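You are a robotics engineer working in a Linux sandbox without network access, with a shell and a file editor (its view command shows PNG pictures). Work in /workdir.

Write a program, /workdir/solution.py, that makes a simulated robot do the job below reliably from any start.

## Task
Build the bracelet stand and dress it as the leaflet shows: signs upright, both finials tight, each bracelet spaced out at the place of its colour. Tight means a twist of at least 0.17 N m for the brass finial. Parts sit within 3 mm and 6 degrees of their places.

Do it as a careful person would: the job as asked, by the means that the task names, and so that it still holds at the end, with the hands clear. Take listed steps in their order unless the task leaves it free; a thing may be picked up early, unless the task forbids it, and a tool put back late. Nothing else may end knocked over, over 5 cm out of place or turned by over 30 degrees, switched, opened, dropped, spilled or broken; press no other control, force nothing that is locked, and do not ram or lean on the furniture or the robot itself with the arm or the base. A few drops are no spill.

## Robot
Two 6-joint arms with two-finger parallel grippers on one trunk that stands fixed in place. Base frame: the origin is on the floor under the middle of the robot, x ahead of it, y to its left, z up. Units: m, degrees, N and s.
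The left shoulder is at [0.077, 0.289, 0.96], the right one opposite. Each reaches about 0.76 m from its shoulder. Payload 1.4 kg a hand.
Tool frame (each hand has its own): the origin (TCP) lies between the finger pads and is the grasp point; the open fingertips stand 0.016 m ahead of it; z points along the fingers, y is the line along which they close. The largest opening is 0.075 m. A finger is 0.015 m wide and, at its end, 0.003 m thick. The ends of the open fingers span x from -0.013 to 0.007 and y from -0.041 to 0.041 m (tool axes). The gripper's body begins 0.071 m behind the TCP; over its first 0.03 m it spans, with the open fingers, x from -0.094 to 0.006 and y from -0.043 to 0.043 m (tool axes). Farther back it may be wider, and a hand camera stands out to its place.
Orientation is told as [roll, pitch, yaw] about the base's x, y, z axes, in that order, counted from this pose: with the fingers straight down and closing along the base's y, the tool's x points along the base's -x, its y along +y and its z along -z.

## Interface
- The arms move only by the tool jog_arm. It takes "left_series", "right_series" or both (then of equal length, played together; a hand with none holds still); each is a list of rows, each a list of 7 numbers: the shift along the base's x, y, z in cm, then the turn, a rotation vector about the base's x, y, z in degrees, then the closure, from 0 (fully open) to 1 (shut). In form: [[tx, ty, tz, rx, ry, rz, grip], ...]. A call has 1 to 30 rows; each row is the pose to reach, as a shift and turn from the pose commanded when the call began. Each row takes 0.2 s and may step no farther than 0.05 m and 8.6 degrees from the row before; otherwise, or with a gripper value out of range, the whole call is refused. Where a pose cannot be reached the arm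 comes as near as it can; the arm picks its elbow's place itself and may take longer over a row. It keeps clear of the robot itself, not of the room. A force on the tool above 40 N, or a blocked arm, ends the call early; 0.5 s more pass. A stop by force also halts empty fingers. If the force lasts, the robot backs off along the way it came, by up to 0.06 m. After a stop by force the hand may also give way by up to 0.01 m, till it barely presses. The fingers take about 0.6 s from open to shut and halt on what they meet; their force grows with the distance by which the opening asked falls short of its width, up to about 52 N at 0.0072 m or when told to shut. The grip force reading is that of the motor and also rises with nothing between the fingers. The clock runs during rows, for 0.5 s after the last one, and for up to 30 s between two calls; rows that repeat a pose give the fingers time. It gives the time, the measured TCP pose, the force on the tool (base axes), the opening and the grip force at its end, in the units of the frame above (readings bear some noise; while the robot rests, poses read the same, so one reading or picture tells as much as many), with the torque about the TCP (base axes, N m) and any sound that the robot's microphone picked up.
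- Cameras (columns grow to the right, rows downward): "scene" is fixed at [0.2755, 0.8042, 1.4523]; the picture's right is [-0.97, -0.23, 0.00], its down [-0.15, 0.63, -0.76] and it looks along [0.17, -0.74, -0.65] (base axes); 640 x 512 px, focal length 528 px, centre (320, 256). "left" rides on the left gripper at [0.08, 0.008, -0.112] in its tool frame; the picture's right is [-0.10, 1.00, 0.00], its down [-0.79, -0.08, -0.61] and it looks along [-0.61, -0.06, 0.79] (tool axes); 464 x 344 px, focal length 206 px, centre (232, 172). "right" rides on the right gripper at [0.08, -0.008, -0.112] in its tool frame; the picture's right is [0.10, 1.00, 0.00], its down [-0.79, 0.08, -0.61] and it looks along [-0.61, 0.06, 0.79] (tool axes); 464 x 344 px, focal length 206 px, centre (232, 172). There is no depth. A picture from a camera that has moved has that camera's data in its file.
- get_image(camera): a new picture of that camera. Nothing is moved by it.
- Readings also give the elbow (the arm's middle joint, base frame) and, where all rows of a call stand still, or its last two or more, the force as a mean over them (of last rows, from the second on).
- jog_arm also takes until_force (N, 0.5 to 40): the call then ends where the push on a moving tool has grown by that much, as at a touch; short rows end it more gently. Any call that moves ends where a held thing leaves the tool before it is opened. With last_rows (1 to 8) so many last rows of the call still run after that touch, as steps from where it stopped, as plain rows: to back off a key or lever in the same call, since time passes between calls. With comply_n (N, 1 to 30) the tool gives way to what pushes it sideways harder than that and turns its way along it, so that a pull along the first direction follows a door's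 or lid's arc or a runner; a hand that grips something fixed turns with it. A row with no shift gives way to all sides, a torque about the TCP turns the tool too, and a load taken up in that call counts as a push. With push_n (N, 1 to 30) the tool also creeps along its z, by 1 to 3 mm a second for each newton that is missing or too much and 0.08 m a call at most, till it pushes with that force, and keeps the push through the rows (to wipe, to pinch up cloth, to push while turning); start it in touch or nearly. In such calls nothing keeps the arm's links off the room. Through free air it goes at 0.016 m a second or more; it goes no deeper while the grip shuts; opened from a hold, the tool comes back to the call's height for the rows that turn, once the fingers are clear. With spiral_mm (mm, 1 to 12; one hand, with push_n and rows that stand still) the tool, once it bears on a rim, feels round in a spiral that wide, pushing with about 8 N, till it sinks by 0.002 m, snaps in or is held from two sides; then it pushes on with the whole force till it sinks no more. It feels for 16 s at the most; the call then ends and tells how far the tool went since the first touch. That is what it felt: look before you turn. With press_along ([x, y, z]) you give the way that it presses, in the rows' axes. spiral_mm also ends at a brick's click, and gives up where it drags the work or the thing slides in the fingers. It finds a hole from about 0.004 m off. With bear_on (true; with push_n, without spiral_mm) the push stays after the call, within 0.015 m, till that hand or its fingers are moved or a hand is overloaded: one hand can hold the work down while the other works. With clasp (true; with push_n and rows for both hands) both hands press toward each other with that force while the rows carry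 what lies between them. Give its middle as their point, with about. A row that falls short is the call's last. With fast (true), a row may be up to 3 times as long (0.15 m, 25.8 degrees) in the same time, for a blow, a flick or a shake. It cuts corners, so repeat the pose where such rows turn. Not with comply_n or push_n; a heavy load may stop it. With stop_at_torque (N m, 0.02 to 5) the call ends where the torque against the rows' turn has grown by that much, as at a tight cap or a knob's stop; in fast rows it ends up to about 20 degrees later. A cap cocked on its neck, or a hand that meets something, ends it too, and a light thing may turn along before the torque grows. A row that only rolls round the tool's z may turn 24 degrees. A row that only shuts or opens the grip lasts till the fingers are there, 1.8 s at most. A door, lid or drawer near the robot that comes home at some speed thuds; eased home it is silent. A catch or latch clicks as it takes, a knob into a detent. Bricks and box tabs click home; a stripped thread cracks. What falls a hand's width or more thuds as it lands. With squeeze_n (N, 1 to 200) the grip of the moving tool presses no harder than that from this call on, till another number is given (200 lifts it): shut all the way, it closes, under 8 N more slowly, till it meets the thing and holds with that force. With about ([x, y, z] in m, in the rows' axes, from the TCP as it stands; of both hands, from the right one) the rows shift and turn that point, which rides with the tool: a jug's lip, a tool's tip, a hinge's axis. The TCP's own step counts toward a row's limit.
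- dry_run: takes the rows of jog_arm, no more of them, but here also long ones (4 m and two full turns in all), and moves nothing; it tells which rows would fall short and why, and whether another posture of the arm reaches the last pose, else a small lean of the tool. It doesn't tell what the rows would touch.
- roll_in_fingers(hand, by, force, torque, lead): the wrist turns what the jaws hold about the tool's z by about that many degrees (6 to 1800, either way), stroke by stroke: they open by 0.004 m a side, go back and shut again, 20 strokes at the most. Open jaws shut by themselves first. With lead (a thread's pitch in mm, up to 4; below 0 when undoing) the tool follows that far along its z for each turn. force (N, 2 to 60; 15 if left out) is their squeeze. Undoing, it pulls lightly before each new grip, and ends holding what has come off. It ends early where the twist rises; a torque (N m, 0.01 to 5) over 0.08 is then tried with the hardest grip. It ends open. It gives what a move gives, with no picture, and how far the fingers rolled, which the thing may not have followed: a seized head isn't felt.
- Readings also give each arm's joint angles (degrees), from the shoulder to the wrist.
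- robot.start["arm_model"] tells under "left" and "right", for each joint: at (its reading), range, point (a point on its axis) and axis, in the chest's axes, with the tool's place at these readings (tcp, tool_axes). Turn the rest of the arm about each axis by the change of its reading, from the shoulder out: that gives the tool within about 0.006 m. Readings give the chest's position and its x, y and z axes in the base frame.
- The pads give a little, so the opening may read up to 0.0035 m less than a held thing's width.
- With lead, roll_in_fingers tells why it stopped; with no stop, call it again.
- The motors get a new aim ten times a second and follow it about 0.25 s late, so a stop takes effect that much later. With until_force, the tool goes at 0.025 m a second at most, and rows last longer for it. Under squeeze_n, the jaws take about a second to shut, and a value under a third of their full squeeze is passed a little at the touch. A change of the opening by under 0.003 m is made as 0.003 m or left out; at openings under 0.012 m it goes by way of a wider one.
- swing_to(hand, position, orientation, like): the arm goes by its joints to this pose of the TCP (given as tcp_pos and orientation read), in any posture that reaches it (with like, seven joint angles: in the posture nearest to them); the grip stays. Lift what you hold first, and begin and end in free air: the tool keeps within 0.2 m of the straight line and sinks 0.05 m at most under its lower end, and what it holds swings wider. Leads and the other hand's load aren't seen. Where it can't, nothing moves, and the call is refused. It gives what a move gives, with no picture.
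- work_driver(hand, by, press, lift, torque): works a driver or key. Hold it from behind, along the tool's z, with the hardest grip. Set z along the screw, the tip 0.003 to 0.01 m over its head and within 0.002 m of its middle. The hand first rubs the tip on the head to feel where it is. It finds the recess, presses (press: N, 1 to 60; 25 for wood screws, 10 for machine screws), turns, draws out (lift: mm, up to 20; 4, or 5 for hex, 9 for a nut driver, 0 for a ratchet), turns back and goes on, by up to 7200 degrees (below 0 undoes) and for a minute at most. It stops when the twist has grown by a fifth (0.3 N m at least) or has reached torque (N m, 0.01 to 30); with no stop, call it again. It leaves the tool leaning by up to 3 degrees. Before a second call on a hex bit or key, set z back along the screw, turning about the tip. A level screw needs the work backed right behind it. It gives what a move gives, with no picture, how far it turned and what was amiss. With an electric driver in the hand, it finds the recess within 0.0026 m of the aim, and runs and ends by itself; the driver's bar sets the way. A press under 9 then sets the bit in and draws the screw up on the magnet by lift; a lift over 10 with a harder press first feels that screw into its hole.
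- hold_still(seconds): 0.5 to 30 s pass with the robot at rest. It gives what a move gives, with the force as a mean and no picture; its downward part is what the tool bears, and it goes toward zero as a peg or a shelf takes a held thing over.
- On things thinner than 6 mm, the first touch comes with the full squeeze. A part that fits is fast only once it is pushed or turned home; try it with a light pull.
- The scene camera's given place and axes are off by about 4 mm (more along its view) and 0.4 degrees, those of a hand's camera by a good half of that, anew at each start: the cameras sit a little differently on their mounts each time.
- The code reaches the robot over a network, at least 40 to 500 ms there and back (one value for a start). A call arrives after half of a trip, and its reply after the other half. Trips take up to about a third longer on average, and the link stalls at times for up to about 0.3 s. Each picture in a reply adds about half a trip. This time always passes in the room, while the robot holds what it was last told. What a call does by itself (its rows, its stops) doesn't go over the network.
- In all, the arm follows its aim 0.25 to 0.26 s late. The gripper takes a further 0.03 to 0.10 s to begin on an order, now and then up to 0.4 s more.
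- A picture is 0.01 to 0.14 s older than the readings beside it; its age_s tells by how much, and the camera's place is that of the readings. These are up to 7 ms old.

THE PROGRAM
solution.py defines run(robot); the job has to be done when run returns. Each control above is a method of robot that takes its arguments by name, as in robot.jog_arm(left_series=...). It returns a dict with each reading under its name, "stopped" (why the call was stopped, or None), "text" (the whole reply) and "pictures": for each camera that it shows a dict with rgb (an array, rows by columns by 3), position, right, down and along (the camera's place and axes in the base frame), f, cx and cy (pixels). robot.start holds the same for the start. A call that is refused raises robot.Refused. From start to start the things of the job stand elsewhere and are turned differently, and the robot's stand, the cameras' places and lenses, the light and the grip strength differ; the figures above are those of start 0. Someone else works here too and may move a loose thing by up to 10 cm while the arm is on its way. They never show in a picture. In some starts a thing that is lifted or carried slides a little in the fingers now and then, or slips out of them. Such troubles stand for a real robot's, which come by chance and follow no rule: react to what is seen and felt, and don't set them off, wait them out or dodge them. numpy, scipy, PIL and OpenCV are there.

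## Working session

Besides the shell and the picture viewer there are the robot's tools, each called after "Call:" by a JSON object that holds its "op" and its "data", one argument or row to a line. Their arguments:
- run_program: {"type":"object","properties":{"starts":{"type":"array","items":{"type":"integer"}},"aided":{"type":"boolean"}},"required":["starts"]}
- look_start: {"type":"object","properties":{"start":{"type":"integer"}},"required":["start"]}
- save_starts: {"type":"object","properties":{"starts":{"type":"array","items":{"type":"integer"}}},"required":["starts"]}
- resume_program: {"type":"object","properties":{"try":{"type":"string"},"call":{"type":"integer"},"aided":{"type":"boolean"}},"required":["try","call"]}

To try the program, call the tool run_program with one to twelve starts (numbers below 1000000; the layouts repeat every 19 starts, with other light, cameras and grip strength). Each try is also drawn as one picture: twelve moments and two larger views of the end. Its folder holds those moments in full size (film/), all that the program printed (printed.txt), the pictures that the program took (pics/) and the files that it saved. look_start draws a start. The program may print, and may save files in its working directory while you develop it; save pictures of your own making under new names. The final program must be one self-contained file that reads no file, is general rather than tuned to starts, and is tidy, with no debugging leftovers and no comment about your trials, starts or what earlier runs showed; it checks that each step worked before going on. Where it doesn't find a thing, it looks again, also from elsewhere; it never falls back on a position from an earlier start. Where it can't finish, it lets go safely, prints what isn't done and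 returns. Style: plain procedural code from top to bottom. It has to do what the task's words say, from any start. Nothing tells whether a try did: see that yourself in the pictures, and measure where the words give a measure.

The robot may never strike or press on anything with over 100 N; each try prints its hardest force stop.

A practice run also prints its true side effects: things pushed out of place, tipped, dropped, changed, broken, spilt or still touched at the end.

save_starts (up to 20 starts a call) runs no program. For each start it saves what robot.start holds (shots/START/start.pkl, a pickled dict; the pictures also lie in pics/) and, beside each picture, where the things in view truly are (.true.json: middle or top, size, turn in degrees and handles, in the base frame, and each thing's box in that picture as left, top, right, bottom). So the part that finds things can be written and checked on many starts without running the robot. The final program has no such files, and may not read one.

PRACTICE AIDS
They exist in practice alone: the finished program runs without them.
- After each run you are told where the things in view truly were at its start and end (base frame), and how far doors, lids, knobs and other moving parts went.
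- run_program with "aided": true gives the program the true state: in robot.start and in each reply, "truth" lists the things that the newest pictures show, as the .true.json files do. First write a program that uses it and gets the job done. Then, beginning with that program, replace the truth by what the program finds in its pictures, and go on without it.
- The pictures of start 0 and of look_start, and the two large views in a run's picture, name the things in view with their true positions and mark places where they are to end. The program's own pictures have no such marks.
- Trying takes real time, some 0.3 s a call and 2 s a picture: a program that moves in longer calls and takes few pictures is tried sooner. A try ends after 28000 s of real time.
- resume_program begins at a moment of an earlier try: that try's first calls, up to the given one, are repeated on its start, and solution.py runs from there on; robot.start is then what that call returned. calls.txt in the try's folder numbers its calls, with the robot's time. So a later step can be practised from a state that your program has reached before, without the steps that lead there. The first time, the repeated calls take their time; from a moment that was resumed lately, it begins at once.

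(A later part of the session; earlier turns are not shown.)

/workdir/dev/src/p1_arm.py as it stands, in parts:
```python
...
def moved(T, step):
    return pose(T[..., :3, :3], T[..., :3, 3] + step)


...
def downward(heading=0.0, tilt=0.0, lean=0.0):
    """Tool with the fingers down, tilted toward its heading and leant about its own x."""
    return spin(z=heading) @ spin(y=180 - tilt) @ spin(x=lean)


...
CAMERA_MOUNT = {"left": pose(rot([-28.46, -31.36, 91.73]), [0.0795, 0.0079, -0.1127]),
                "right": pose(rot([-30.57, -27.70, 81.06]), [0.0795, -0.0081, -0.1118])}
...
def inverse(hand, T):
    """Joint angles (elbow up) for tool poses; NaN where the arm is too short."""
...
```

```bash
cd /workdir && ls -la . dev dev/src && cat dev/src/p0_head.py dev/src/p1_arm.py
```

```text
.:
total 48
drwxr-xr-x  7 agent agent 4096 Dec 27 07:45 .
drwxr-xr-x 22 root  root  4096 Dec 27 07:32 ..
drwxr-xr-x  3 agent agent 4096 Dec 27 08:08 dev
-rw-r--r--  1 agent agent  877 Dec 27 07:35 lst.py
drwxr-xr-x  2 agent agent 4096 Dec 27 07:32 pics
drwxr-xr-x 14 agent agent 4096 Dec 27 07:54 runs
drwxr-xr-x 21 agent agent 4096 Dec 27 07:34 shots
-rw-r--r--  1 agent agent 8733 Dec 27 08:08 solution.py
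drwxr-xr-x  3 agent agent 4096 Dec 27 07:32 start0

dev:
total 80
drwxr-xr-x 3 agent agent 4096 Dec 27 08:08 .
drwxr-xr-x 7 agent agent 4096 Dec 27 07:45 ..
-rw-r--r-- 1 agent agent  910 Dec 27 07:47 an2.py
-rw-r--r-- 1 agent agent 1288 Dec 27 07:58 an3.py
-rw-r--r-- 1 agent agent 2312 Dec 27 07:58 an4.py
-rw-r--r-- 1 agent agent 2252 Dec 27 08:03 an5.py
-rw-r--r-- 1 agent agent 2038 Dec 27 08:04 an6.py
-rw-r--r-- 1 agent agent 2697 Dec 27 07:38 ex1.py
-rw-r--r-- 1 agent agent 1755 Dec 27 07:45 ex2.py
-rw-r--r-- 1 agent agent 3145 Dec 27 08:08 ex4.py
-rw-r--r-- 1 agent agent 1337 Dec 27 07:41 exhead.py
-rw-r--r-- 1 agent agent 1108 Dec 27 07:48 exhead2.py
-rw-r--r-- 1 agent agent 1151 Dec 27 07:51 exhead3.py
-rw-r--r-- 1 agent agent 1795 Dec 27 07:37 kin.py
-rw-r--r-- 1 agent agent 1543 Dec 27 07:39 leaf.py
-rw-r--r-- 1 agent agent 1135 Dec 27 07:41 leaf2.py
drwxr-xr-x 2 agent agent 4096 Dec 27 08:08 src
-rw-r--r-- 1 agent agent 1076 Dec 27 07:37 util.py
-rw-r--r-- 1 agent agent 4626 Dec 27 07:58 v1.py

dev/src:
total 20
drwxr-xr-x 2 agent agent 4096 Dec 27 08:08 .
drwxr-xr-x 3 agent agent 4096 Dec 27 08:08 ..
-rw-r--r-- 1 agent agent  141 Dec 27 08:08 p0_head.py
-rw-r--r-- 1 agent agent 5447 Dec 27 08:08 p1_arm.py
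import numpy as np
import cv2
from scipy.optimize import least_squares, linear_sum_assignment
from scipy.spatial.transform import Rotation


# ---------------------------------------------------------------- poses

def rot(turn):
    """Rotation matrix (or matrices) of a rotation vector in degrees."""
    return Rotation.from_rotvec(np.asarray(turn, float), degrees=True).as_matrix()


def turn_of(R):
    return Rotation.from_matrix(R[..., :3, :3]).as_rotvec(degrees=True)


def pose(R=np.eye(3), p=(0, 0, 0)):
    R, p = np.asarray(R, float), np.asarray(p, float)
    T = np.zeros(np.broadcast_shapes(R.shape[:-2], p.shape[:-1]) + (4, 4))
    T[..., :3, :3], T[..., :3, 3], T[..., 3, 3] = R, p, 1
    return T


def shift(x=0.0, y=0.0, z=0.0):
    return pose(p=(x, y, z))


def spin(x=0.0, y=0.0, z=0.0):
    return pose(rot((x, y, z)))


def inv(T):
    R = np.swapaxes(T[..., :3, :3], -1, -2)
    return pose(R, -np.einsum("...ij,...j->...i", R, T[..., :3, 3]))


def put(T, points):
    """Points (n, 3) carried by a pose, or by each of many poses."""
    return np.asarray(points, float) @ np.swapaxes(T[..., :3, :3], -1, -2) + T[..., None, :3, 3]


def moved(T, step):
    return pose(T[..., :3, :3], T[..., :3, 3] + step)


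def turned(T, turn, about):
    R = rot(turn)
    return pose(R @ T[:3, :3], about + R @ (T[:3, 3] - about))


def blend(A, B, parts):
    """Poses at the given fractions of the straight way from A to B."""
    parts = np.asarray(parts, float)[:, None]
    return pose(rot(parts * turn_of(B @ inv(A))) @ A[:3, :3], A[:3, 3] + parts * (B[:3, 3] - A[:3, 3]))


def gap(A, B):
    """Distance and angle between two poses."""
    return (np.linalg.norm(A[..., :3, 3] - B[..., :3, 3], axis=-1),
            np.linalg.norm(turn_of(A @ inv(B)), axis=-1))


def yaw_of(T):
    return np.degrees(np.arctan2(T[1, 0], T[0, 0]))


def wrap(angle, period=360.0):
    return (angle + period / 2) % period - period / 2


def unit(v):
    return v / np.maximum(np.linalg.norm(v, axis=-1, keepdims=True), 1e-12)


def downward(heading=0.0, tilt=0.0, lean=0.0):
    """Tool with the fingers down, tilted toward its heading and leant about its own x."""
    return spin(z=heading) @ spin(y=180 - tilt) @ spin(x=lean)


# ---------------------------------------------------------------- kinematics

SIDE = {"left": 1.0, "right": -1.0}
OTHER = {"left": "right", "right": "left"}
JOINT_RANGE = np.array([[-148, 173], [-88, 118], [2, 175], [-88, 88], [2, 178], [-118, 118]], float)
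UPPER_ARM, FOREARM, FOREARM_BEND, WRIST = 0.264, 0.2522, 13.76, 0.074
HAND = np.array([0.044, 0.0, 0.1663])
FULL_OPEN = 0.075
CAMERA_MOUNT = {"left": pose(rot([-28.46, -31.36, 91.73]), [0.0795, 0.0079, -0.1127]),
                "right": pose(rot([-30.57, -27.70, 81.06]), [0.0795, -0.0081, -0.1118])}


def shoulder(hand):
    return np.array([0.06, 0.3 * SIDE[hand], 0.96])


def about_axis(axis, angle):
    c, s = np.cos(np.radians(angle)), np.sin(np.radians(angle))
    i, j = (axis + 1) % 3, (axis + 2) % 3
    R = np.zeros(np.shape(angle) + (3, 3))
    R[..., axis, axis], R[..., i, i], R[..., j, j], R[..., i, j], R[..., j, i] = 1, c, c, -s, s
    return R


def chain(hand, q):
    """Elbow, wrist pitch joint, wrist frame and tool pose for joint angles (..., 6)."""
    s, q = SIDE[hand], np.moveaxis(np.asarray(q, float), -1, 0)
    R = about_axis(2, -s * q[0])
    elbow = shoulder(hand) + 0.02 * R[..., 0] + UPPER_ARM * (R @ about_axis(1, q[1]))[..., 2]
    knuckle = elbow + FOREARM * (R @ about_axis(1, q[1] + q[2] - FOREARM_BEND))[..., 2]
    R = R @ about_axis(1, q[1] + q[2] + q[3])
    wrist = pose(R, knuckle + WRIST * R[..., 2])
    R = R @ about_axis(0, -s * (q[4] - 90)) @ about_axis(2, -s * q[5])
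    return elbow, knuckle, wrist, pose(R, wrist[..., :3, 3] + R @ HAND)


def forward(hand, q):
    return chain(hand, q)[3]


def inverse(hand, T):
    """Joint angles (elbow up) for tool poses; NaN where the arm is too short."""
    s = SIDE[hand]
    w = np.moveaxis(T[..., :3, 3] - T[..., :3, :3] @ HAND - shoulder(hand), -1, 0)
    heading = np.degrees(np.arctan2(w[1], w[0]))
    A = about_axis(2, -heading) @ T[..., :3, :3]
    pitch = np.arctan2(A[..., 0, 2], A[..., 2, 2]) % (2 * np.pi)
    swing = np.degrees(np.arcsin(np.clip(-A[..., 1, 2], -1, 1)))
    roll = np.degrees(np.arctan2(A[..., 1, 0], A[..., 1, 1]))
    r, z = np.hypot(w[0], w[1]) - 0.02 - WRIST * np.sin(pitch), w[2] - WRIST * np.cos(pitch)
    c = (r * r + z * z - UPPER_ARM ** 2 - FOREARM ** 2) / (2 * UPPER_ARM * FOREARM)
    bend = np.where(np.abs(c) <= 1, np.arccos(np.clip(c, -1, 1)), np.nan)
    lean = np.degrees(np.arctan2(r, z) - np.arctan2(FOREARM * np.sin(bend), UPPER_ARM + FOREARM * np.cos(bend)))
    elbow = np.degrees(bend) + FOREARM_BEND
    return np.stack([-s * heading, lean, elbow, np.degrees(pitch) - lean - elbow, 90 - s * swing, -s * roll], -1)


def jacobian(hand, q):
    """Tool shift (m) and turn (rad) for each radian of each joint."""
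    T = forward(hand, np.vstack([q, q + 0.01 * np.eye(6)]))
    return np.vstack([(T[1:, :3, 3] - T[0, :3, 3]).T, np.radians(turn_of(T[1:] @ inv(T[0]))).T]) / np.radians(0.01)


def weight_torque(hand, q):
    """Torque (N m) with which each joint holds the arm up."""
    steps = np.asarray(q)[..., None, :] + np.vstack([np.zeros(6), 0.01 * np.eye(6)])
    elbow, knuckle, wrist, tool = chain(hand, steps)
    body = put(tool, [[-0.044, 0, -0.11]])[..., 0, 2]
    height = 1.22 * elbow[..., 2] + 0.72 * knuckle[..., 2] + 0.64 * wrist[..., 2, 3] + 0.6 * body
    return 9.81 * (height[..., 1:] - height[..., :1]) / np.radians(0.01)
```

```bash
cd /workdir && cat dev/ex4.py && cat dev/v1.py && cat dev/util.py && cat lst.py
```

```text
import pickle
LOG=[]; MOV=[]
ARM={}
BAND=np.array([0.5,0.75,0.75,0.9,0.7,0.95]); BAND_LOAD=np.array([0,0.09,0.07,0.15,0.15,0])
def tcp(r,h): return pose(Rotation.from_euler('xyz',r[h+'_orientation'],degrees=True).as_matrix()@np.diag([-1.,1,-1]),r[h+'_tcp_pos'])
def run(robot):
    def note(r):
        for h in SIDE:
            q=inverse(h,tcp(r,h)); a=ARM.setdefault(h,dict(q=q,way=np.zeros(6),cmd=q))
            a['way']=np.where(np.abs(q-a['q'])>0.15,np.sign(q-a['q']),a['way']); a['q']=q; a['w']=r[h+'_width']
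    note(robot.start)
    def swing(h,T):
        r=robot.swing_to(hand=h,position=T[:3,3].tolist(),orientation=Rotation.from_matrix(T[:3,:3]@np.diag([-1.,1,-1])).as_euler('xyz',degrees=True).tolist())
        note(r); ARM[h]['cmd']=inverse(h,T)
    def play(h,Q,grip):
        a=ARM[h]; rows=[]; prev=a['cmd']
        for q in Q:
            d,ang=gap(forward(h,prev),forward(h,q)); n=int(max(d/0.045,ang/7.8))+1
            rows+=[prev+(q-prev)*k/n for k in range(1,n+1)]; prev=q
        for i in range(0,len(rows),30):
            T0=forward(h,a['cmd']); T=forward(h,np.array(rows[i:i+30]))
            r=robot.jog_arm(**{h+'_series':np.c_[100*(T[:,:3,3]-T0[:3,3]),turn_of(T@inv(T0)),np.full(len(T),grip)].tolist()})
            a['cmd']=rows[i:i+30][-1]; note(r)
            if r['stopped'] or 'short' in r['text']: print(r['text'][-300:])
    def goq(h,q,grip,relax=True,tag=''):
        a=ARM[h]; q0=a['q'].copy(); d,ang=gap(forward(h,q0),forward(h,q)); n=int(max(d/0.04,ang/7))+1
        band=BAND+BAND_LOAD*np.abs(weight_torque(h,q))
        lead=band*np.where(np.abs(q-q0)>0.06,np.sign(q-q0),0)
        Q=[q0+(q-q0)*k/n+lead for k in list(range(1,n+1))+[n,n,n]]+([q] if relax else [])
        play(h,Q,grip); MOV.append(dict(h=h,q0=q0,goal=q,q=a['q'].copy(),lead=lead,tag=tag,tau=weight_torque(h,q)))
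    def snap(c):
        r=robot.get_image(camera=c); p=r['pictures'][c]; p['cam']=c
        if c in ARM: p.update({k:np.copy(v) for k,v in ARM[c].items()})
        LOG.append(p)
    home={h:moved(downward(55*SIDE[h],10),[0.17,0.5*SIDE[h],1.05]) for h in SIDE}
    for h in SIDE: swing(h,moved(downward(0,0),[0.24,0.5*SIDE[h],1.02]))
    for h in SIDE: goq(h,inverse(h,home[h]),0)
    snap('scene')
    for h,s in SIDE.items():
        for i,(x,y,z,head,tilt,lean) in enumerate([(.25,.52,1.02,0,-4,0),(.25,.28,1.02,0,-4,0),(.25,.05,1.02,0,0,0),(.42,.07,1.03,0,22,0),(.42,.32,1.03,0,15,0),(.42,.55,1.03,0,20,0),(.56,.42,1.04,-15,38,0),
                  (.52,.2,1.03,-75,25,-20),(.4,.2,1.03,-95,25,0),(.3,.15,1.03,-50,20,0),(.36,.0,1.06,30,10,25),(.3,.12,1.06,15,25,25),(.45,.3,1.03,70,10,20)]):
            q=inverse(h,moved(downward(head*s,tilt,-lean*s),[x,y*s,z]))
            if np.isnan(q).any(): print('no',h,i); continue
            g=0 if i in(3,4) else 1
            goq(h,q,g,relax=i%3>0); snap(h)
            if i==4:
                for k in range(3): goq(h,q,1,tag='fix')
                snap(h)
            if i in (3,7,8,9,10):
                for k in range(2): goq(h,q,g,tag='fix',relax=i%2>0)
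                snap(h)
        goq(h,inverse(h,home[h]),0)
    pickle.dump((LOG,MOV),open('log.pkl','wb'))
from util import *; from kin import *
def campose(p):
    M=np.array([p['right'],p['down'],p['along']]).T; u,_,vt=np.linalg.svd(M)
    return pose(u@vt,p['position'])
def inv(T): return pose(T[:3,:3].T,-T[:3,:3].T@T[:3,3])
def put(T,P): return P@T[:3,:3].T+T[:3,3]
def pix(p,X): return X[...,:2]/X[...,2:]*p['f']+[p['cx']-.5,p['cy']-.5]
def seg(a,b,n1,n2,step,tag):
    a,b=np.array(a,float),np.array(b,float); L=np.linalg.norm(b-a); n=max(2,int(L/step))
    return [np.r_[a+(b-a)*k,(b-a)/L,n1,n2,tag] for k in np.linspace(0,1,n+2)[1:-1]]
def rect(c,hx,hy,z,step,tag,n1=(0,0,1),side=True):
    E=[]
    for k,(a,b,n) in enumerate([((-hx,-hy),(-hx,hy),(-1,0,0)),((hx,-hy),(hx,hy),(1,0,0)),((-hx,-hy),(hx,-hy),(0,-1,0)),((-hx,hy),(hx,hy),(0,1,0))]):
        E+=seg([c[0]+a[0],c[1]+a[1],z],[c[0]+b[0],c[1]+b[1],z],n1,n if side else n1,step,tag+k)
    return E
def base_model():
    E=rect((0,0),.104,.102,0,.008,0)+rect((0,0),.104,.102,-.028,.008,4,(0,0,-1))
    E+=rect((-.030,0),.0104,.0104,0,.004,8,side=False)+rect((.066,0),.0104,.0104,0,.004,12,side=False)
    for i,y in enumerate((-.064,0,.064)): E+=rect((-.086,y),.0026,.0277,0,.008,16+4*i,side=False)
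    return np.array(E)
def handmask(im):
    m=np.zeros(im.shape[:2],np.uint8)
    cv2.fillPoly(m,[np.int32([[190,135],[170,135],[65,245],[110,344],[400,344],[425,245],[298,132],[280,132],[280,230],[190,230]])],1)
    return m
def measure(p,T,E,R,mask):
    X=put(T,E[:,:3]); n1=E[:,6:9]@T[:3,:3].T; n2=E[:,9:12]@T[:3,:3].T
    d=X/np.linalg.norm(X,axis=1,keepdims=True)
    f1=(n1*d).sum(1); f2=(n2*d).sum(1)
    u=pix(p,X); t=pix(p,X+1e-4*E[:,3:6]@T[:3,:3].T)-u; t/=np.linalg.norm(t,axis=1,keepdims=True); n=t[:,::-1]*[1,-1]
    ok=(np.minimum(f1,f2)<-0.1)&(X[:,2]>0.03)&(u>4).all(1)&(u<[460,340]).all(1)
    ok[ok]=mask[u[ok,1].astype(int),u[ok,0].astype(int)]==0
    idx=np.nonzero(ok)[0]
    if len(idx)<5: return None
    s=np.arange(-R-1,R+1.01,.5); prof=0
    for k in (-1.5,0,1.5):
        g=(u[idx,None]+n[idx,None]*s[None,:,None]+k*t[idx,None]).astype(np.float32)
        prof=prof+cv2.remap(p['fl'],g[...,0],g[...,1],cv2.INTER_LINEAR,borderMode=cv2.BORDER_REPLICATE)/3
    G=np.linalg.norm(prof[:,2:]-prof[:,:-2],axis=2); s=s[1:-1]
    W=G*np.exp(-.5*(s/(R*0.8))**2); W[:,1:-1][(G[:,1:-1]<G[:,2:])|(G[:,1:-1]<G[:,:-2])]=0
    j=W[:,1:-1].argmax(1)+1; r=np.arange(len(j)); a,b,c=G[r,j-1],G[r,j],G[r,j+1]
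    off=s[j]+.5*np.clip(.5*(a-c)/(a-2*b+c-1e-9),-.5,.5)
    k=(b>5)&(W[r,j]>0)
    return idx[k],(u[idx]+n[idx]*off[:,None])[k],n[idx][k],b[k]
def solve(p,T,E,m,scale,prior,T0):
    idx,uv,n,g=m
    for it in range(4):
        X=put(T,E[idx,:3]); r=((uv-pix(p,X))*n).sum(1)
        a=np.c_[n,-(n*X[:,:2]).sum(1)/X[:,2]]*p['f']/X[:,2:]
        J=np.c_[a,np.cross(X,a)]
        w=np.minimum(g/20,1)/(1+(r/scale)**2)**2/max(scale,.3)**2
        D=T@inv(T0); e=np.r_[D[:3,3],Rot.from_matrix(D[:3,:3]).as_rotvec()]
        Hs=J.T@(J*w[:,None]); x=np.linalg.solve(Hs+np.diag(prior**-2.),J.T@(w*r)-e/prior**2)
        T=pose(Rot.from_rotvec(x[3:]).as_matrix(),x[:3])@T
    return T,r,Hs
def fit(p,T0,E):
    p['fl']=cv2.GaussianBlur(p['rgb'].astype(np.float32),(0,0),.6); mask=handmask(p['rgb'])
    T=T0; out=E[E[:,12]<8]
    for R,sc,pr in ((30,12,.003),(22,7,.005),(14,4,.008),(8,2.5,.01),(5,1.5,.02),(3,1,.03),(2,.6,.03),(2,.5,.03)):
        EE=out if R>6 else E
        if R>6:
            X=put(T,EE[:,:3]); k=((EE[:,6:9]@T[:3,:3].T*X).sum(1)*(EE[:,9:12]@T[:3,:3].T*X).sum(1))<0; EE=EE[k]
        m=measure(p,T,EE,R,mask)
        if m is None: return None
        T,r,Hs=solve(p,T,EE,m,sc,np.array([pr]*3+[.1]*3),T0)
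    return T,r,Hs,m
def draw(p,T,E,k=2):
    im=cv2.resize(p['rgb'],None,fx=k,fy=k,interpolation=cv2.INTER_CUBIC)
    for u in pix(p,put(T,E[:,:3])): cv2.circle(im,tuple(np.int32((u+.5)*k)),1,(0,255,0),-1)
    return im
if __name__=='__main__':
    E=base_model(); res={}
    for s in (0,15,7,16):
        L=pickle.load(open(f'../runs/009_start{s}/log.pkl','rb'))
        b=[t for t in truth(s) if 'base' in t['name']][0]; B=pose(rot([0,0,b['yaw']+90]),b['centre'][:2]+[.768])
        res[s]=[]
        for r in L[1:]:
            h,p=list(r['pictures'].items())[0]; C=campose(p)
            f=fit(p,inv(C)@B,E)
            if f is None: continue
            T,e,Hs,m=f; Ct=B@inv(T)
            p.pop('fl')
            res[s].append(dict(h=h,p=p,T=T,B=B,C=C,Ct=Ct,inl=(np.abs(e)<.7).mean(),n=len(e),Hs=Hs,m=m,e=e,read=r['read'],dq=r['dq'],qc=r['qc']))
        print(s,np.round([x['inl'] for x in res[s]],2))
    pickle.dump(res,open('/tmp/res.pkl','wb'))
    save(grid([draw(x['p'],x['T'],E) for x in res[0][3:60:10]],3),'/tmp/a.png',.7)
import json,pickle,numpy as np,cv2,os,glob
from scipy.spatial.transform import Rotation as Rot
np.set_printoptions(precision=4,suppress=True,linewidth=160)
def start(s): return pickle.load(open(f'/workdir/shots/{s}/start.pkl','rb'))
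def truth(s):
    T={}
    for c in ['scene','left','right']:
        for t in json.load(open(f'/workdir/shots/{s}/pics/000_{c}.true.json'))['things']:
            T[(t['name'],tuple(t['centre']))]=t
    return sorted(T.values(),key=lambda t:(t['name'],t['centre'][1]))
def ray(p,u,v):
    return np.array(p['along'])+np.array(p['right'])*(u-p['cx'])/p['f']+np.array(p['down'])*(v-p['cy'])/p['f']
def onz(p,u,v,z):
    d=ray(p,u,v); o=np.array(p['position']); return o+d*(z-o[2])/d[2]
def save(img,name,scale=1,interp=cv2.INTER_CUBIC):
    if scale!=1: img=cv2.resize(img,None,fx=scale,fy=scale,interpolation=interp)
    cv2.imwrite(name,img[...,::-1] if img.ndim==3 else img)
def grid(ims,n):
    ims=list(ims)
    while len(ims)%n: ims.append(np.zeros_like(ims[0]))
    return np.vstack([np.hstack(ims[i:i+n]) for i in range(0,len(ims),n)])
import json,sys
def truth(s):
    T={}
    for c in ['scene','left','right']:
        for t in json.load(open(f'shots/{s}/pics/000_{c}.true.json'))['things']:
            T[(t['name'],tuple(t['centre']))]=t
    return sorted(T.values(),key=lambda t:(t['name'],t['centre'][1]))
if __name__=='__main__':
  names=set()
  for s in range(19):
    T=truth(s)
    print('--',s)
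    last=None
    for t in T:
        names.add((t['name'],tuple(t['size']),tuple(k for k in t if k not in('name','centre','size','yaw','tilt','foot_top_z','box'))))
        n=t['name'].split()[-1] if 'post' not in t['name'] else t['name'].split()[0]
        if n!=last: print('\n ' if n in('bracelet',) else '',n,end=':')
        last=n
        print(' (%d,%d,%d y%d%s)'%(*[round(1000*v) for v in t['centre']],t['yaw'],' t%d'%t['tilt'] if t['tilt'] else ''),end='')
    print()
  for n in names: print(n)
```

View /workdir/start0/pics/000_scene.png

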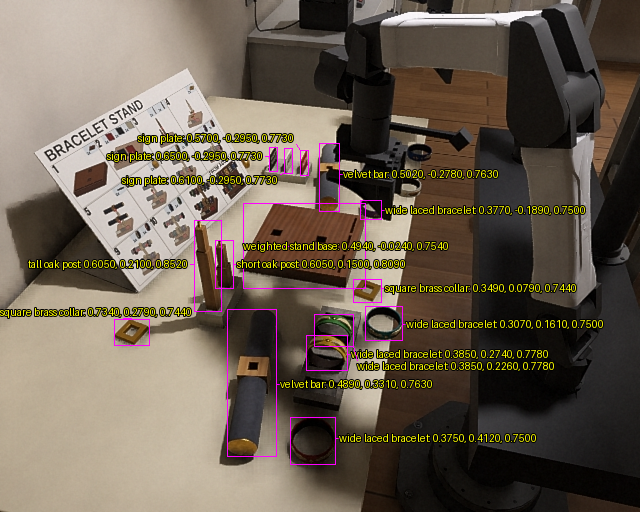

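```bash
cd /workdir && python lst.py | head -120; cat > /tmp/t1.py <<'E'
exec(open('/workdir/dev/src/p0_head.py').read()+open('/workdir/dev/src/p1_arm.py').read())
np.set_printoptions(precision=3,suppress=True,linewidth=170)
def foot(h,T):
    C=T@CAMERA_MOUNT[h]; out=[]
    for u,v in [(0,0),(232,0),(464,0),(464,135),(232,135),(0,135)]:
        d=C[:3,:3]@[(u-232)/206,(v-172)/206,1]; out.append((C[:3,3]+d*(0.75-C[2,3])/d[2])[:2])
    return C[:3,3],np.round(out,2).tolist()
for (x,y,z,head,tilt,lean) in [(.25,.52,1.0,0,2,0),(.25,.28,1.0,0,2,0),(.25,.05,1.0,0,4,0),(.42,.07,1.03,0,22,0),(.42,.32,1.03,0,15,0),(.42,.55,1.03,0,20,0),(.56,.42,1.04,-15,38,0),
   (.52,.2,1.03,-75,25,20),(.52,.2,1.03,-75,25,-20),(.4,.2,1.03,-95,25,0),(.3,.15,1.03,-50,20,0),(.36,.0,1.06,30,10,-25),(.3,.12,1.06,15,25,-25),(.45,.3,1.03,70,10,-20),(.45,.3,1.03,70,10,20)]:
    T=moved(downward(head,tilt,lean),[x,y,z]); print((x,y,z,head,tilt,lean),inverse('left',T),T[:3,2],*foot('left',T))
E
python /tmp/t1.py
```

```text
-- 0
 short: (605,150,809 y-90) plate: (610,-295,773 y-90) (650,-295,773 y-90) (570,-295,773 y-90) collar: (349,79,744 y-104) (734,279,744 y-11) tall: (605,210,852 y-90) bar: (502,-278,763 y101) (489,331,763 y101) base: (494,-24,754 y-90)
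  bracelet: (398,-386,778 y-87) (377,-189,750 y-69 t90) (307,161,750 y171 t90) (385,226,778 y-90) (385,274,778 y-90) (375,412,750 y70 t90)
-- 1
 short: (505,200,809 y-90) plate: (510,-245,773 y-90) (550,-245,773 y-90) (470,-245,773 y-90) collar: (582,150,744 y129) (563,307,744 y179) tall: (505,260,852 y-90) bar: (390,-308,763 y-90) (401,306,763 y-90) base: (469,-25,754 y80)
  bracelet: (276,-363,778 y-103) (285,-52,750 y-156 t90) (251,143,750 y166 t90) (299,286,778 y-87) (297,334,778 y-87) (264,472,750 y96 t90)
-- 2
 short: (505,200,809 y-90) plate: (510,-245,773 y-90) (550,-245,773 y-90) (470,-245,773 y-90) collar: (694,235,744 y-108) (547,467,744 y-67) tall: (505,260,852 y-90) bar: (402,-306,763 y-90) (627,359,763 y-171) base: (457,-31,754 y83)
  bracelet: (346,-324,772 y0) (260,-148,750 y33 t90) (337,153,750 y-175 t90) (242,155,750 y82 t90) (377,340,778 y-86) (240,404,750 y161 t90)
-- 3
 short: (605,350,809 y-90) plate: (610,-95,773 y-90) (650,-95,773 y-90) (570,-95,773 y-90) collar: (652,275,744 y32) (724,613,744 y103) tall: (605,410,852 y-90) bar: (492,-127,763 y-91) (424,280,763 y0) base: (553,125,754 y0)
  bracelet: (385,-174,778 y-90) (355,64,750 y12 t90) (362,362,778 y-92) (363,409,778 y-92) (537,439,772 y26) (438,598,750 y164 t90)
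-- 4
 short: (505,250,809 y-90) plate: (510,-195,773 y-90) (550,-195,773 y-90) (470,-195,773 y-90) collar: (689,288,744 y63) (602,448,744 y89) tall: (505,310,852 y-90) bar: (361,-432,763 y-165) (420,368,763 y-107) base: (470,49,754 y-180)
  bracelet: (364,-248,750 y36 t90) (253,-88,750 y-84 t90) (291,91,750 y-140 t90) (258,362,778 y-95) (262,410,778 y-95) (266,458,778 y-95)
-- 5
 short: (505,250,809 y-90) plate: (510,-195,773 y-90) (550,-195,773 y-90) (470,-195,773 y-90) collar: (435,439,744 y-6) (649,455,744 y-122) tall: (505,310,852 y-90) bar: (399,-253,763 y-88) (367,341,763 y-87) base: (410,49,754 y122)
  bracelet: (291,-278,778 y-90) (291,-182,778 y-90) (258,242,778 y-88) (256,290,778 y-88) (254,338,778 y-88) (307,541,750 y-140 t90)
-- 6
 short: (555,300,809 y-90) plate: (560,-145,773 y-90) (600,-145,773 y-90) (520,-145,773 y-90) collar: (651,461,744 y35) (493,637,744 y-112) tall: (555,360,852 y-90) bar: (445,-198,763 y-93) (471,376,763 y94) base: (547,94,754 y177)
  bracelet: (358,-207,778 y-85) (329,40,750 y-153 t90) (341,193,778 y-92) (343,241,778 y-92) (345,289,778 y-92) (360,464,750 y-140 t90)
-- 7
 short: (505,200,809 y-90) plate: (510,-245,773 y-90) (550,-245,773 y-90) (470,-245,773 y-90) collar: (447,148,744 y-124) (354,451,744 y31) tall: (505,260,852 y-90) bar: (488,-464,763 y-91) (600,371,763 y-103) base: (466,-29,754 y-92)
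  bracelet: (255,-328,778 y-89) (291,-128,750 y-93 t90) (264,56,750 y-77 t90) (342,206,778 y-100) (350,253,778 y-100) (359,300,778 y-100)
-- 8
 short: (555,250,809 y-90) plate: (560,-195,773 y-90) (600,-195,773 y-90) (520,-195,773 y-90) collar: (655,244,744 y64) (521,557,744 y116) tall: (555,310,852 y-90) bar: (458,-223,763 y-94) (456,333,763 y90) base: (493,34,754 y89)
  bracelet: (310,-247,778 y-84) (314,18,750 y37 t90) (357,210,750 y46 t90) (245,267,750 y171 t90) (335,374,778 y-90) (263,455,750 y171 t90)
-- 9
 short: (455,200,809 y-90) plate: (460,-245,773 y-90) (500,-245,773 y-90) (420,-245,773 y-90) collar: (345,211,744 y115) (538,313,744 y-162) tall: (455,260,852 y-90) bar: (540,-187,763 y91) (371,417,763 y-109) base: (321,6,754 y-24)
  bracelet: (203,-281,772 y-21) (295,-277,778 y-89) (207,220,778 y-94) (211,268,778 y-94) (214,316,778 y-94) (239,474,750 y7 t90)
-- 10
 short: (555,150,809 y-90) plate: (560,-295,773 y-90) (600,-295,773 y-90) (520,-295,773 y-90) collar: (472,117,744 y-2) (443,450,744 y-141) tall: (555,210,852 y-90) bar: (455,-321,763 y-97) (649,14,763 y81) base: (475,-50,754 y-90)
  bracelet: (347,-405,778 y-84) (305,-187,750 y-149 t90) (305,91,750 y88 t90) (474,201,772 y-149) (429,305,750 y-20 t90) (311,331,778 y-90)
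-- 11
 short: (555,300,809 y-90) plate: (560,-145,773 y-90) (600,-145,773 y-90) (520,-145,773 y-90) collar: (691,242,744 y-92) (464,305,744 y-80) tall: (555,360,852 y-90) bar: (457,-215,763 y-91) (574,528,763 y79) base: (418,103,754 y86)
  bracelet: (261,-267,750 y-180 t90) (347,-64,750 y-157 t90) (347,264,778 y-75) (335,311,778 y-75) (273,530,772 y178) (417,600,750 y-12 t90)
-- 12
 short: (605,300,809 y-90) plate: (610,-145,773 y-90) (650,-145,773 y-90) (570,-145,773 y-90) collar: (756,316,744 y127) (630,508,744 y-39) tall: (605,360,852 y-90) bar: (483,-177,763 y-93) (553,404,763 y-92) base: (446,121,754 y-178)
  bracelet: (387,-228,778 y-96) (325,-49,750 y-89 t90) (357,321,772 y176) (445,378,778 y-84) (440,426,778 y-84) (383,568,750 y-82 t90)
-- 13
 short: (555,300,809 y-90) plate: (560,-145,773 y-90) (600,-145,773 y-90) (520,-145,773 y-90) collar: (482,308,744 y173) (725,489,744 y-170) tall: (555,360,852 y-90) bar: (444,-348,763 y-73) (643,275,763 y-97) base: (398,117,754 y104)
  bracelet: (326,-207,778 y-92) (441,-107,750 y97 t90) (410,319,750 y-15 t90) (263,407,750 y-179 t90) (458,420,750 y91 t90) (310,581,750 y10 t90)
-- 14
 short: (505,200,809 y-90) plate: (510,-245,773 y-90) (550,-245,773 y-90) (470,-245,773 y-90) collar: (527,123,744 y81) (617,362,744 y33) tall: (505,260,852 y-90) bar: (382,-334,763 y-91) (414,377,763 y-92) base: (462,-28,754 y-93)
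  bracelet: (285,-324,778 y-90) (251,-77,750 y101 t90) (259,51,750 y97 t90) (417,146,750 y131 t90) (298,337,778 y-88) (297,385,778 y-88)
-- 15
 short: (505,250,809 y-90) plate: (510,-195,773 y-90) (550,-195,773 y-90) (470,-195,773 y-90) collar: (595,199,744 y131) (631,423,744 y-110) tall: (505,310,852 y-90) bar: (413,-214,763 y-95) (400,379,763 y-83) base: (379,55,754 y83)
  bracelet: (285,-290,778 y-76) (322,-117,750 y130 t90) (209,176,750 y-179 t90) (285,326,778 y-90) (285,374,778 y-90) (286,512,750 y148 t90)
-- 16
 short: (555,300,809 y-90) plate: (560,-145,773 y-90) (600,-145,773 y-90) (520,-145,773 y-90) collar: (425,263,744 y-108) (676,394,744 y-43) tall: (555,360,852 y-90) bar: (599,-370,763 y-86) (631,44,763 y91) base: (444,105,754 y-91)
  bracelet: (287,-144,750 y91 t90) (284,3,750 y-81 t90) (300,286,778 y-99) (307,334,778 y-99) (466,392,750 y112 t90) (389,547,750 y70 t90)
-- 17
 short: (605,250,809 y-90) plate: (610,-195,773 y-90) (650,-195,773 y-90) (570,-195,773 y-90) collar: (670,40,744 y-85) (552,323,744 y-20) tall: (605,310,852 y-90) bar: (510,-279,763 y-84) (484,409,763 y89) base: (477,57,754 y-166)
  bracelet: (387,-266,778 y-81) (373,-171,778 y-81) (371,234,778 y-100) (379,282,778 y-100) (387,329,778 y-100) (384,480,750 y22 t90)
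-- 18
 short: (555,250,809 y-90) plate: (560,-195,773 y-90) (600,-195,773 y-90) (520,-195,773 y-90) collar: (663,233,744 y-162) (698,395,744 y-1) tall: (555,310,852 y-90) bar: (423,-312,763 y95) (463,364,763 y-92) base: (386,60,754 y-15)
  bracelet: (314,-321,778 y-101) (353,-121,750 y31 t90) (363,236,772 y170) (328,300,778 y-102) (338,347,778 y-102) (382,550,750 y95 t90)
('wide laced bracelet', (0.02, 0.065, 0.065), ())
('velvet bar', (0.25, 0.046, 0.046), ())
('sign plate', (0.054, 0.004, 0.054), ())
('tall oak post', (0.02, 0.02, 0.212), ())
('square brass collar', (0.04, 0.04, 0.009), ())
('short oak post', (0.02, 0.02, 0.127), ())
('weighted stand base', (0.204, 0.208, 0.028), ())
(0.25, 0.52, 1.0, 0, 2, 0) [-43.956   9.551  89.348  79.661  88.612 -43.938] [ 0.035  0.    -0.999] [0.167 0.528 1.11 ] [[0.14, 0.22], [0.17, 0.53], [0.2, 0.84], [0.42, 0.97], [0.37, 0.51], [0.32, 0.06]]
(0.25, 0.28, 1.0, 0, 2, 0) [  5.009  -9.772 108.637  79.143  90.175   5.006] [ 0.035  0.    -0.999] [0.167 0.288 1.11 ] [[0.14, -0.02], [0.17, 0.29], [0.2, 0.6], [0.42, 0.73], [0.37, 0.27], [0.32, -0.18]]
(0.25, 0.05, 1.0, 0, 4, 0) [48.357 13.187 84.69  79.462 92.988 48.288] [ 0.07   0.    -0.998] [0.163 0.058 1.107] [[0.14, -0.25], [0.17, 0.06], [0.2, 0.37], [0.43, 0.51], [0.38, 0.04], [0.33, -0.42]]
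(0.42, 0.07, 1.03, 0, 22, 0) [ 34.195  28.579  56.92   76.022 102.154  32.211] [ 0.375  0.    -0.927] [0.304 0.078 1.105] [[0.4, -0.23], [0.43, 0.08], [0.47, 0.42], [0.8, 0.69], [0.72, 0.05], [0.64, -0.51]]
(0.42, 0.32, 1.03, 0, 15, 0) [-3.185 16.755 73.074 75.193 89.176 -3.076] [ 0.259  0.    -0.966] [0.314 0.328 1.118] [[0.37, 0.01], [0.4, 0.33], [0.43, 0.66], [0.72, 0.88], [0.65, 0.31], [0.59, -0.22]]
(0.42, 0.55, 1.03, 0, 20, 0) [-35.97   35.037  46.313  82.236  78.411 -34.293] [ 0.342  0.    -0.94 ] [0.307 0.558 1.109] [[0.39, 0.24], [0.42, 0.56], [0.46, 0.89], [0.78, 1.15], [0.7, 0.53], [0.63, -0.02]]
(0.56, 0.42, 1.04, -15, 38, 0) [-17.56   37.123  45.866  63.647  70.65  -26.71 ] [ 0.595 -0.159 -0.788] [0.435 0.462 1.08 ] [[0.54, 0.09], [0.67, 0.4], [0.81, 0.75], [1.6, 1.19], [1.12, 0.24], [0.78, -0.44]]
(0.52, 0.2, 1.03, -75, 25, 20) [  6.734     nan     nan     nan  60.294 -75.757] [-0.228 -0.472 -0.852] [0.534 0.324 1.09 ] [[-0.03, 0.08], [0.44, 0.15], [0.72, 0.19], [0.91, -0.0], [0.45, -0.19], [-1.1, -0.83]]
(0.52, 0.2, 1.03, -75, 25, -20) [ 12.657  23.365  68.472  58.386  78.872 -54.898] [ 0.433 -0.295 -0.852] [0.459 0.306 1.095] [[0.36, 0.15], [0.63, 0.2], [1.19, 0.3], [3.11, -0.35], [0.73, -0.1], [0.27, -0.06]]
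(0.4, 0.2, 1.03, -95, 25, 0) [ 11.5    17.941  71.577  87.461  65.172 -82.835] [-0.037 -0.421 -0.906] [0.418 0.319 1.099] [[0.1, 0.23], [0.41, 0.17], [0.74, 0.11], [1.02, -0.29], [0.35, -0.13], [-0.22, 0.0]]
(0.3, 0.15, 1.03, -50, 20, 0) [ 30.981  -5.066  97.78   68.298  83.601 -17.948] [ 0.22  -0.262 -0.94 ] [0.233 0.242 1.109] [[0.05, -0.02], [0.31, 0.15], [0.59, 0.34], [0.99, 0.26], [0.47, -0.07], [-0.0, -0.37]]
(0.36, 0.0, 1.06, 30, 10, -25) [ 45.186     nan     nan     nan 105.082  80.415] [-0.075  0.445 -0.893] [ 0.297 -0.083  1.15 ] [[0.38, -0.16], [0.25, 0.11], [-0.07, 0.77], [0.09, 2.24], [0.49, 0.24], [0.57, -0.18]]
(0.3, 0.12, 1.06, 15, 25, -25) [ 47.209  23.677  60.288 109.409 122.404  71.738] [ 0.261  0.507 -0.821] [0.198 0.051 1.122] [[0.35, -0.02], [0.3, 0.27], [0.16, 1.03], [1.54, 6.63], [0.64, 0.4], [0.57, -0.1]]
(0.45, 0.3, 1.03, 70, 10, -20) [  0.54      nan     nan     nan 105.533  74.526] [-0.266  0.27  -0.925] [0.446 0.198 1.123] [[0.59, 0.18], [0.33, 0.29], [-0.17, 0.52], [-0.58, 1.27], [0.43, 0.52], [0.75, 0.28]]
(0.45, 0.3, 1.03, 70, 10, 20) [-5.787 10.217 84.37  63.144 89.893 62.466] [ 0.377  0.036 -0.925] [0.374 0.225 1.118] [[0.98, 0.0], [0.52, 0.23], [0.27, 0.35], [0.24, 0.55], [0.64, 0.45], [1.8, 0.15]]
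```

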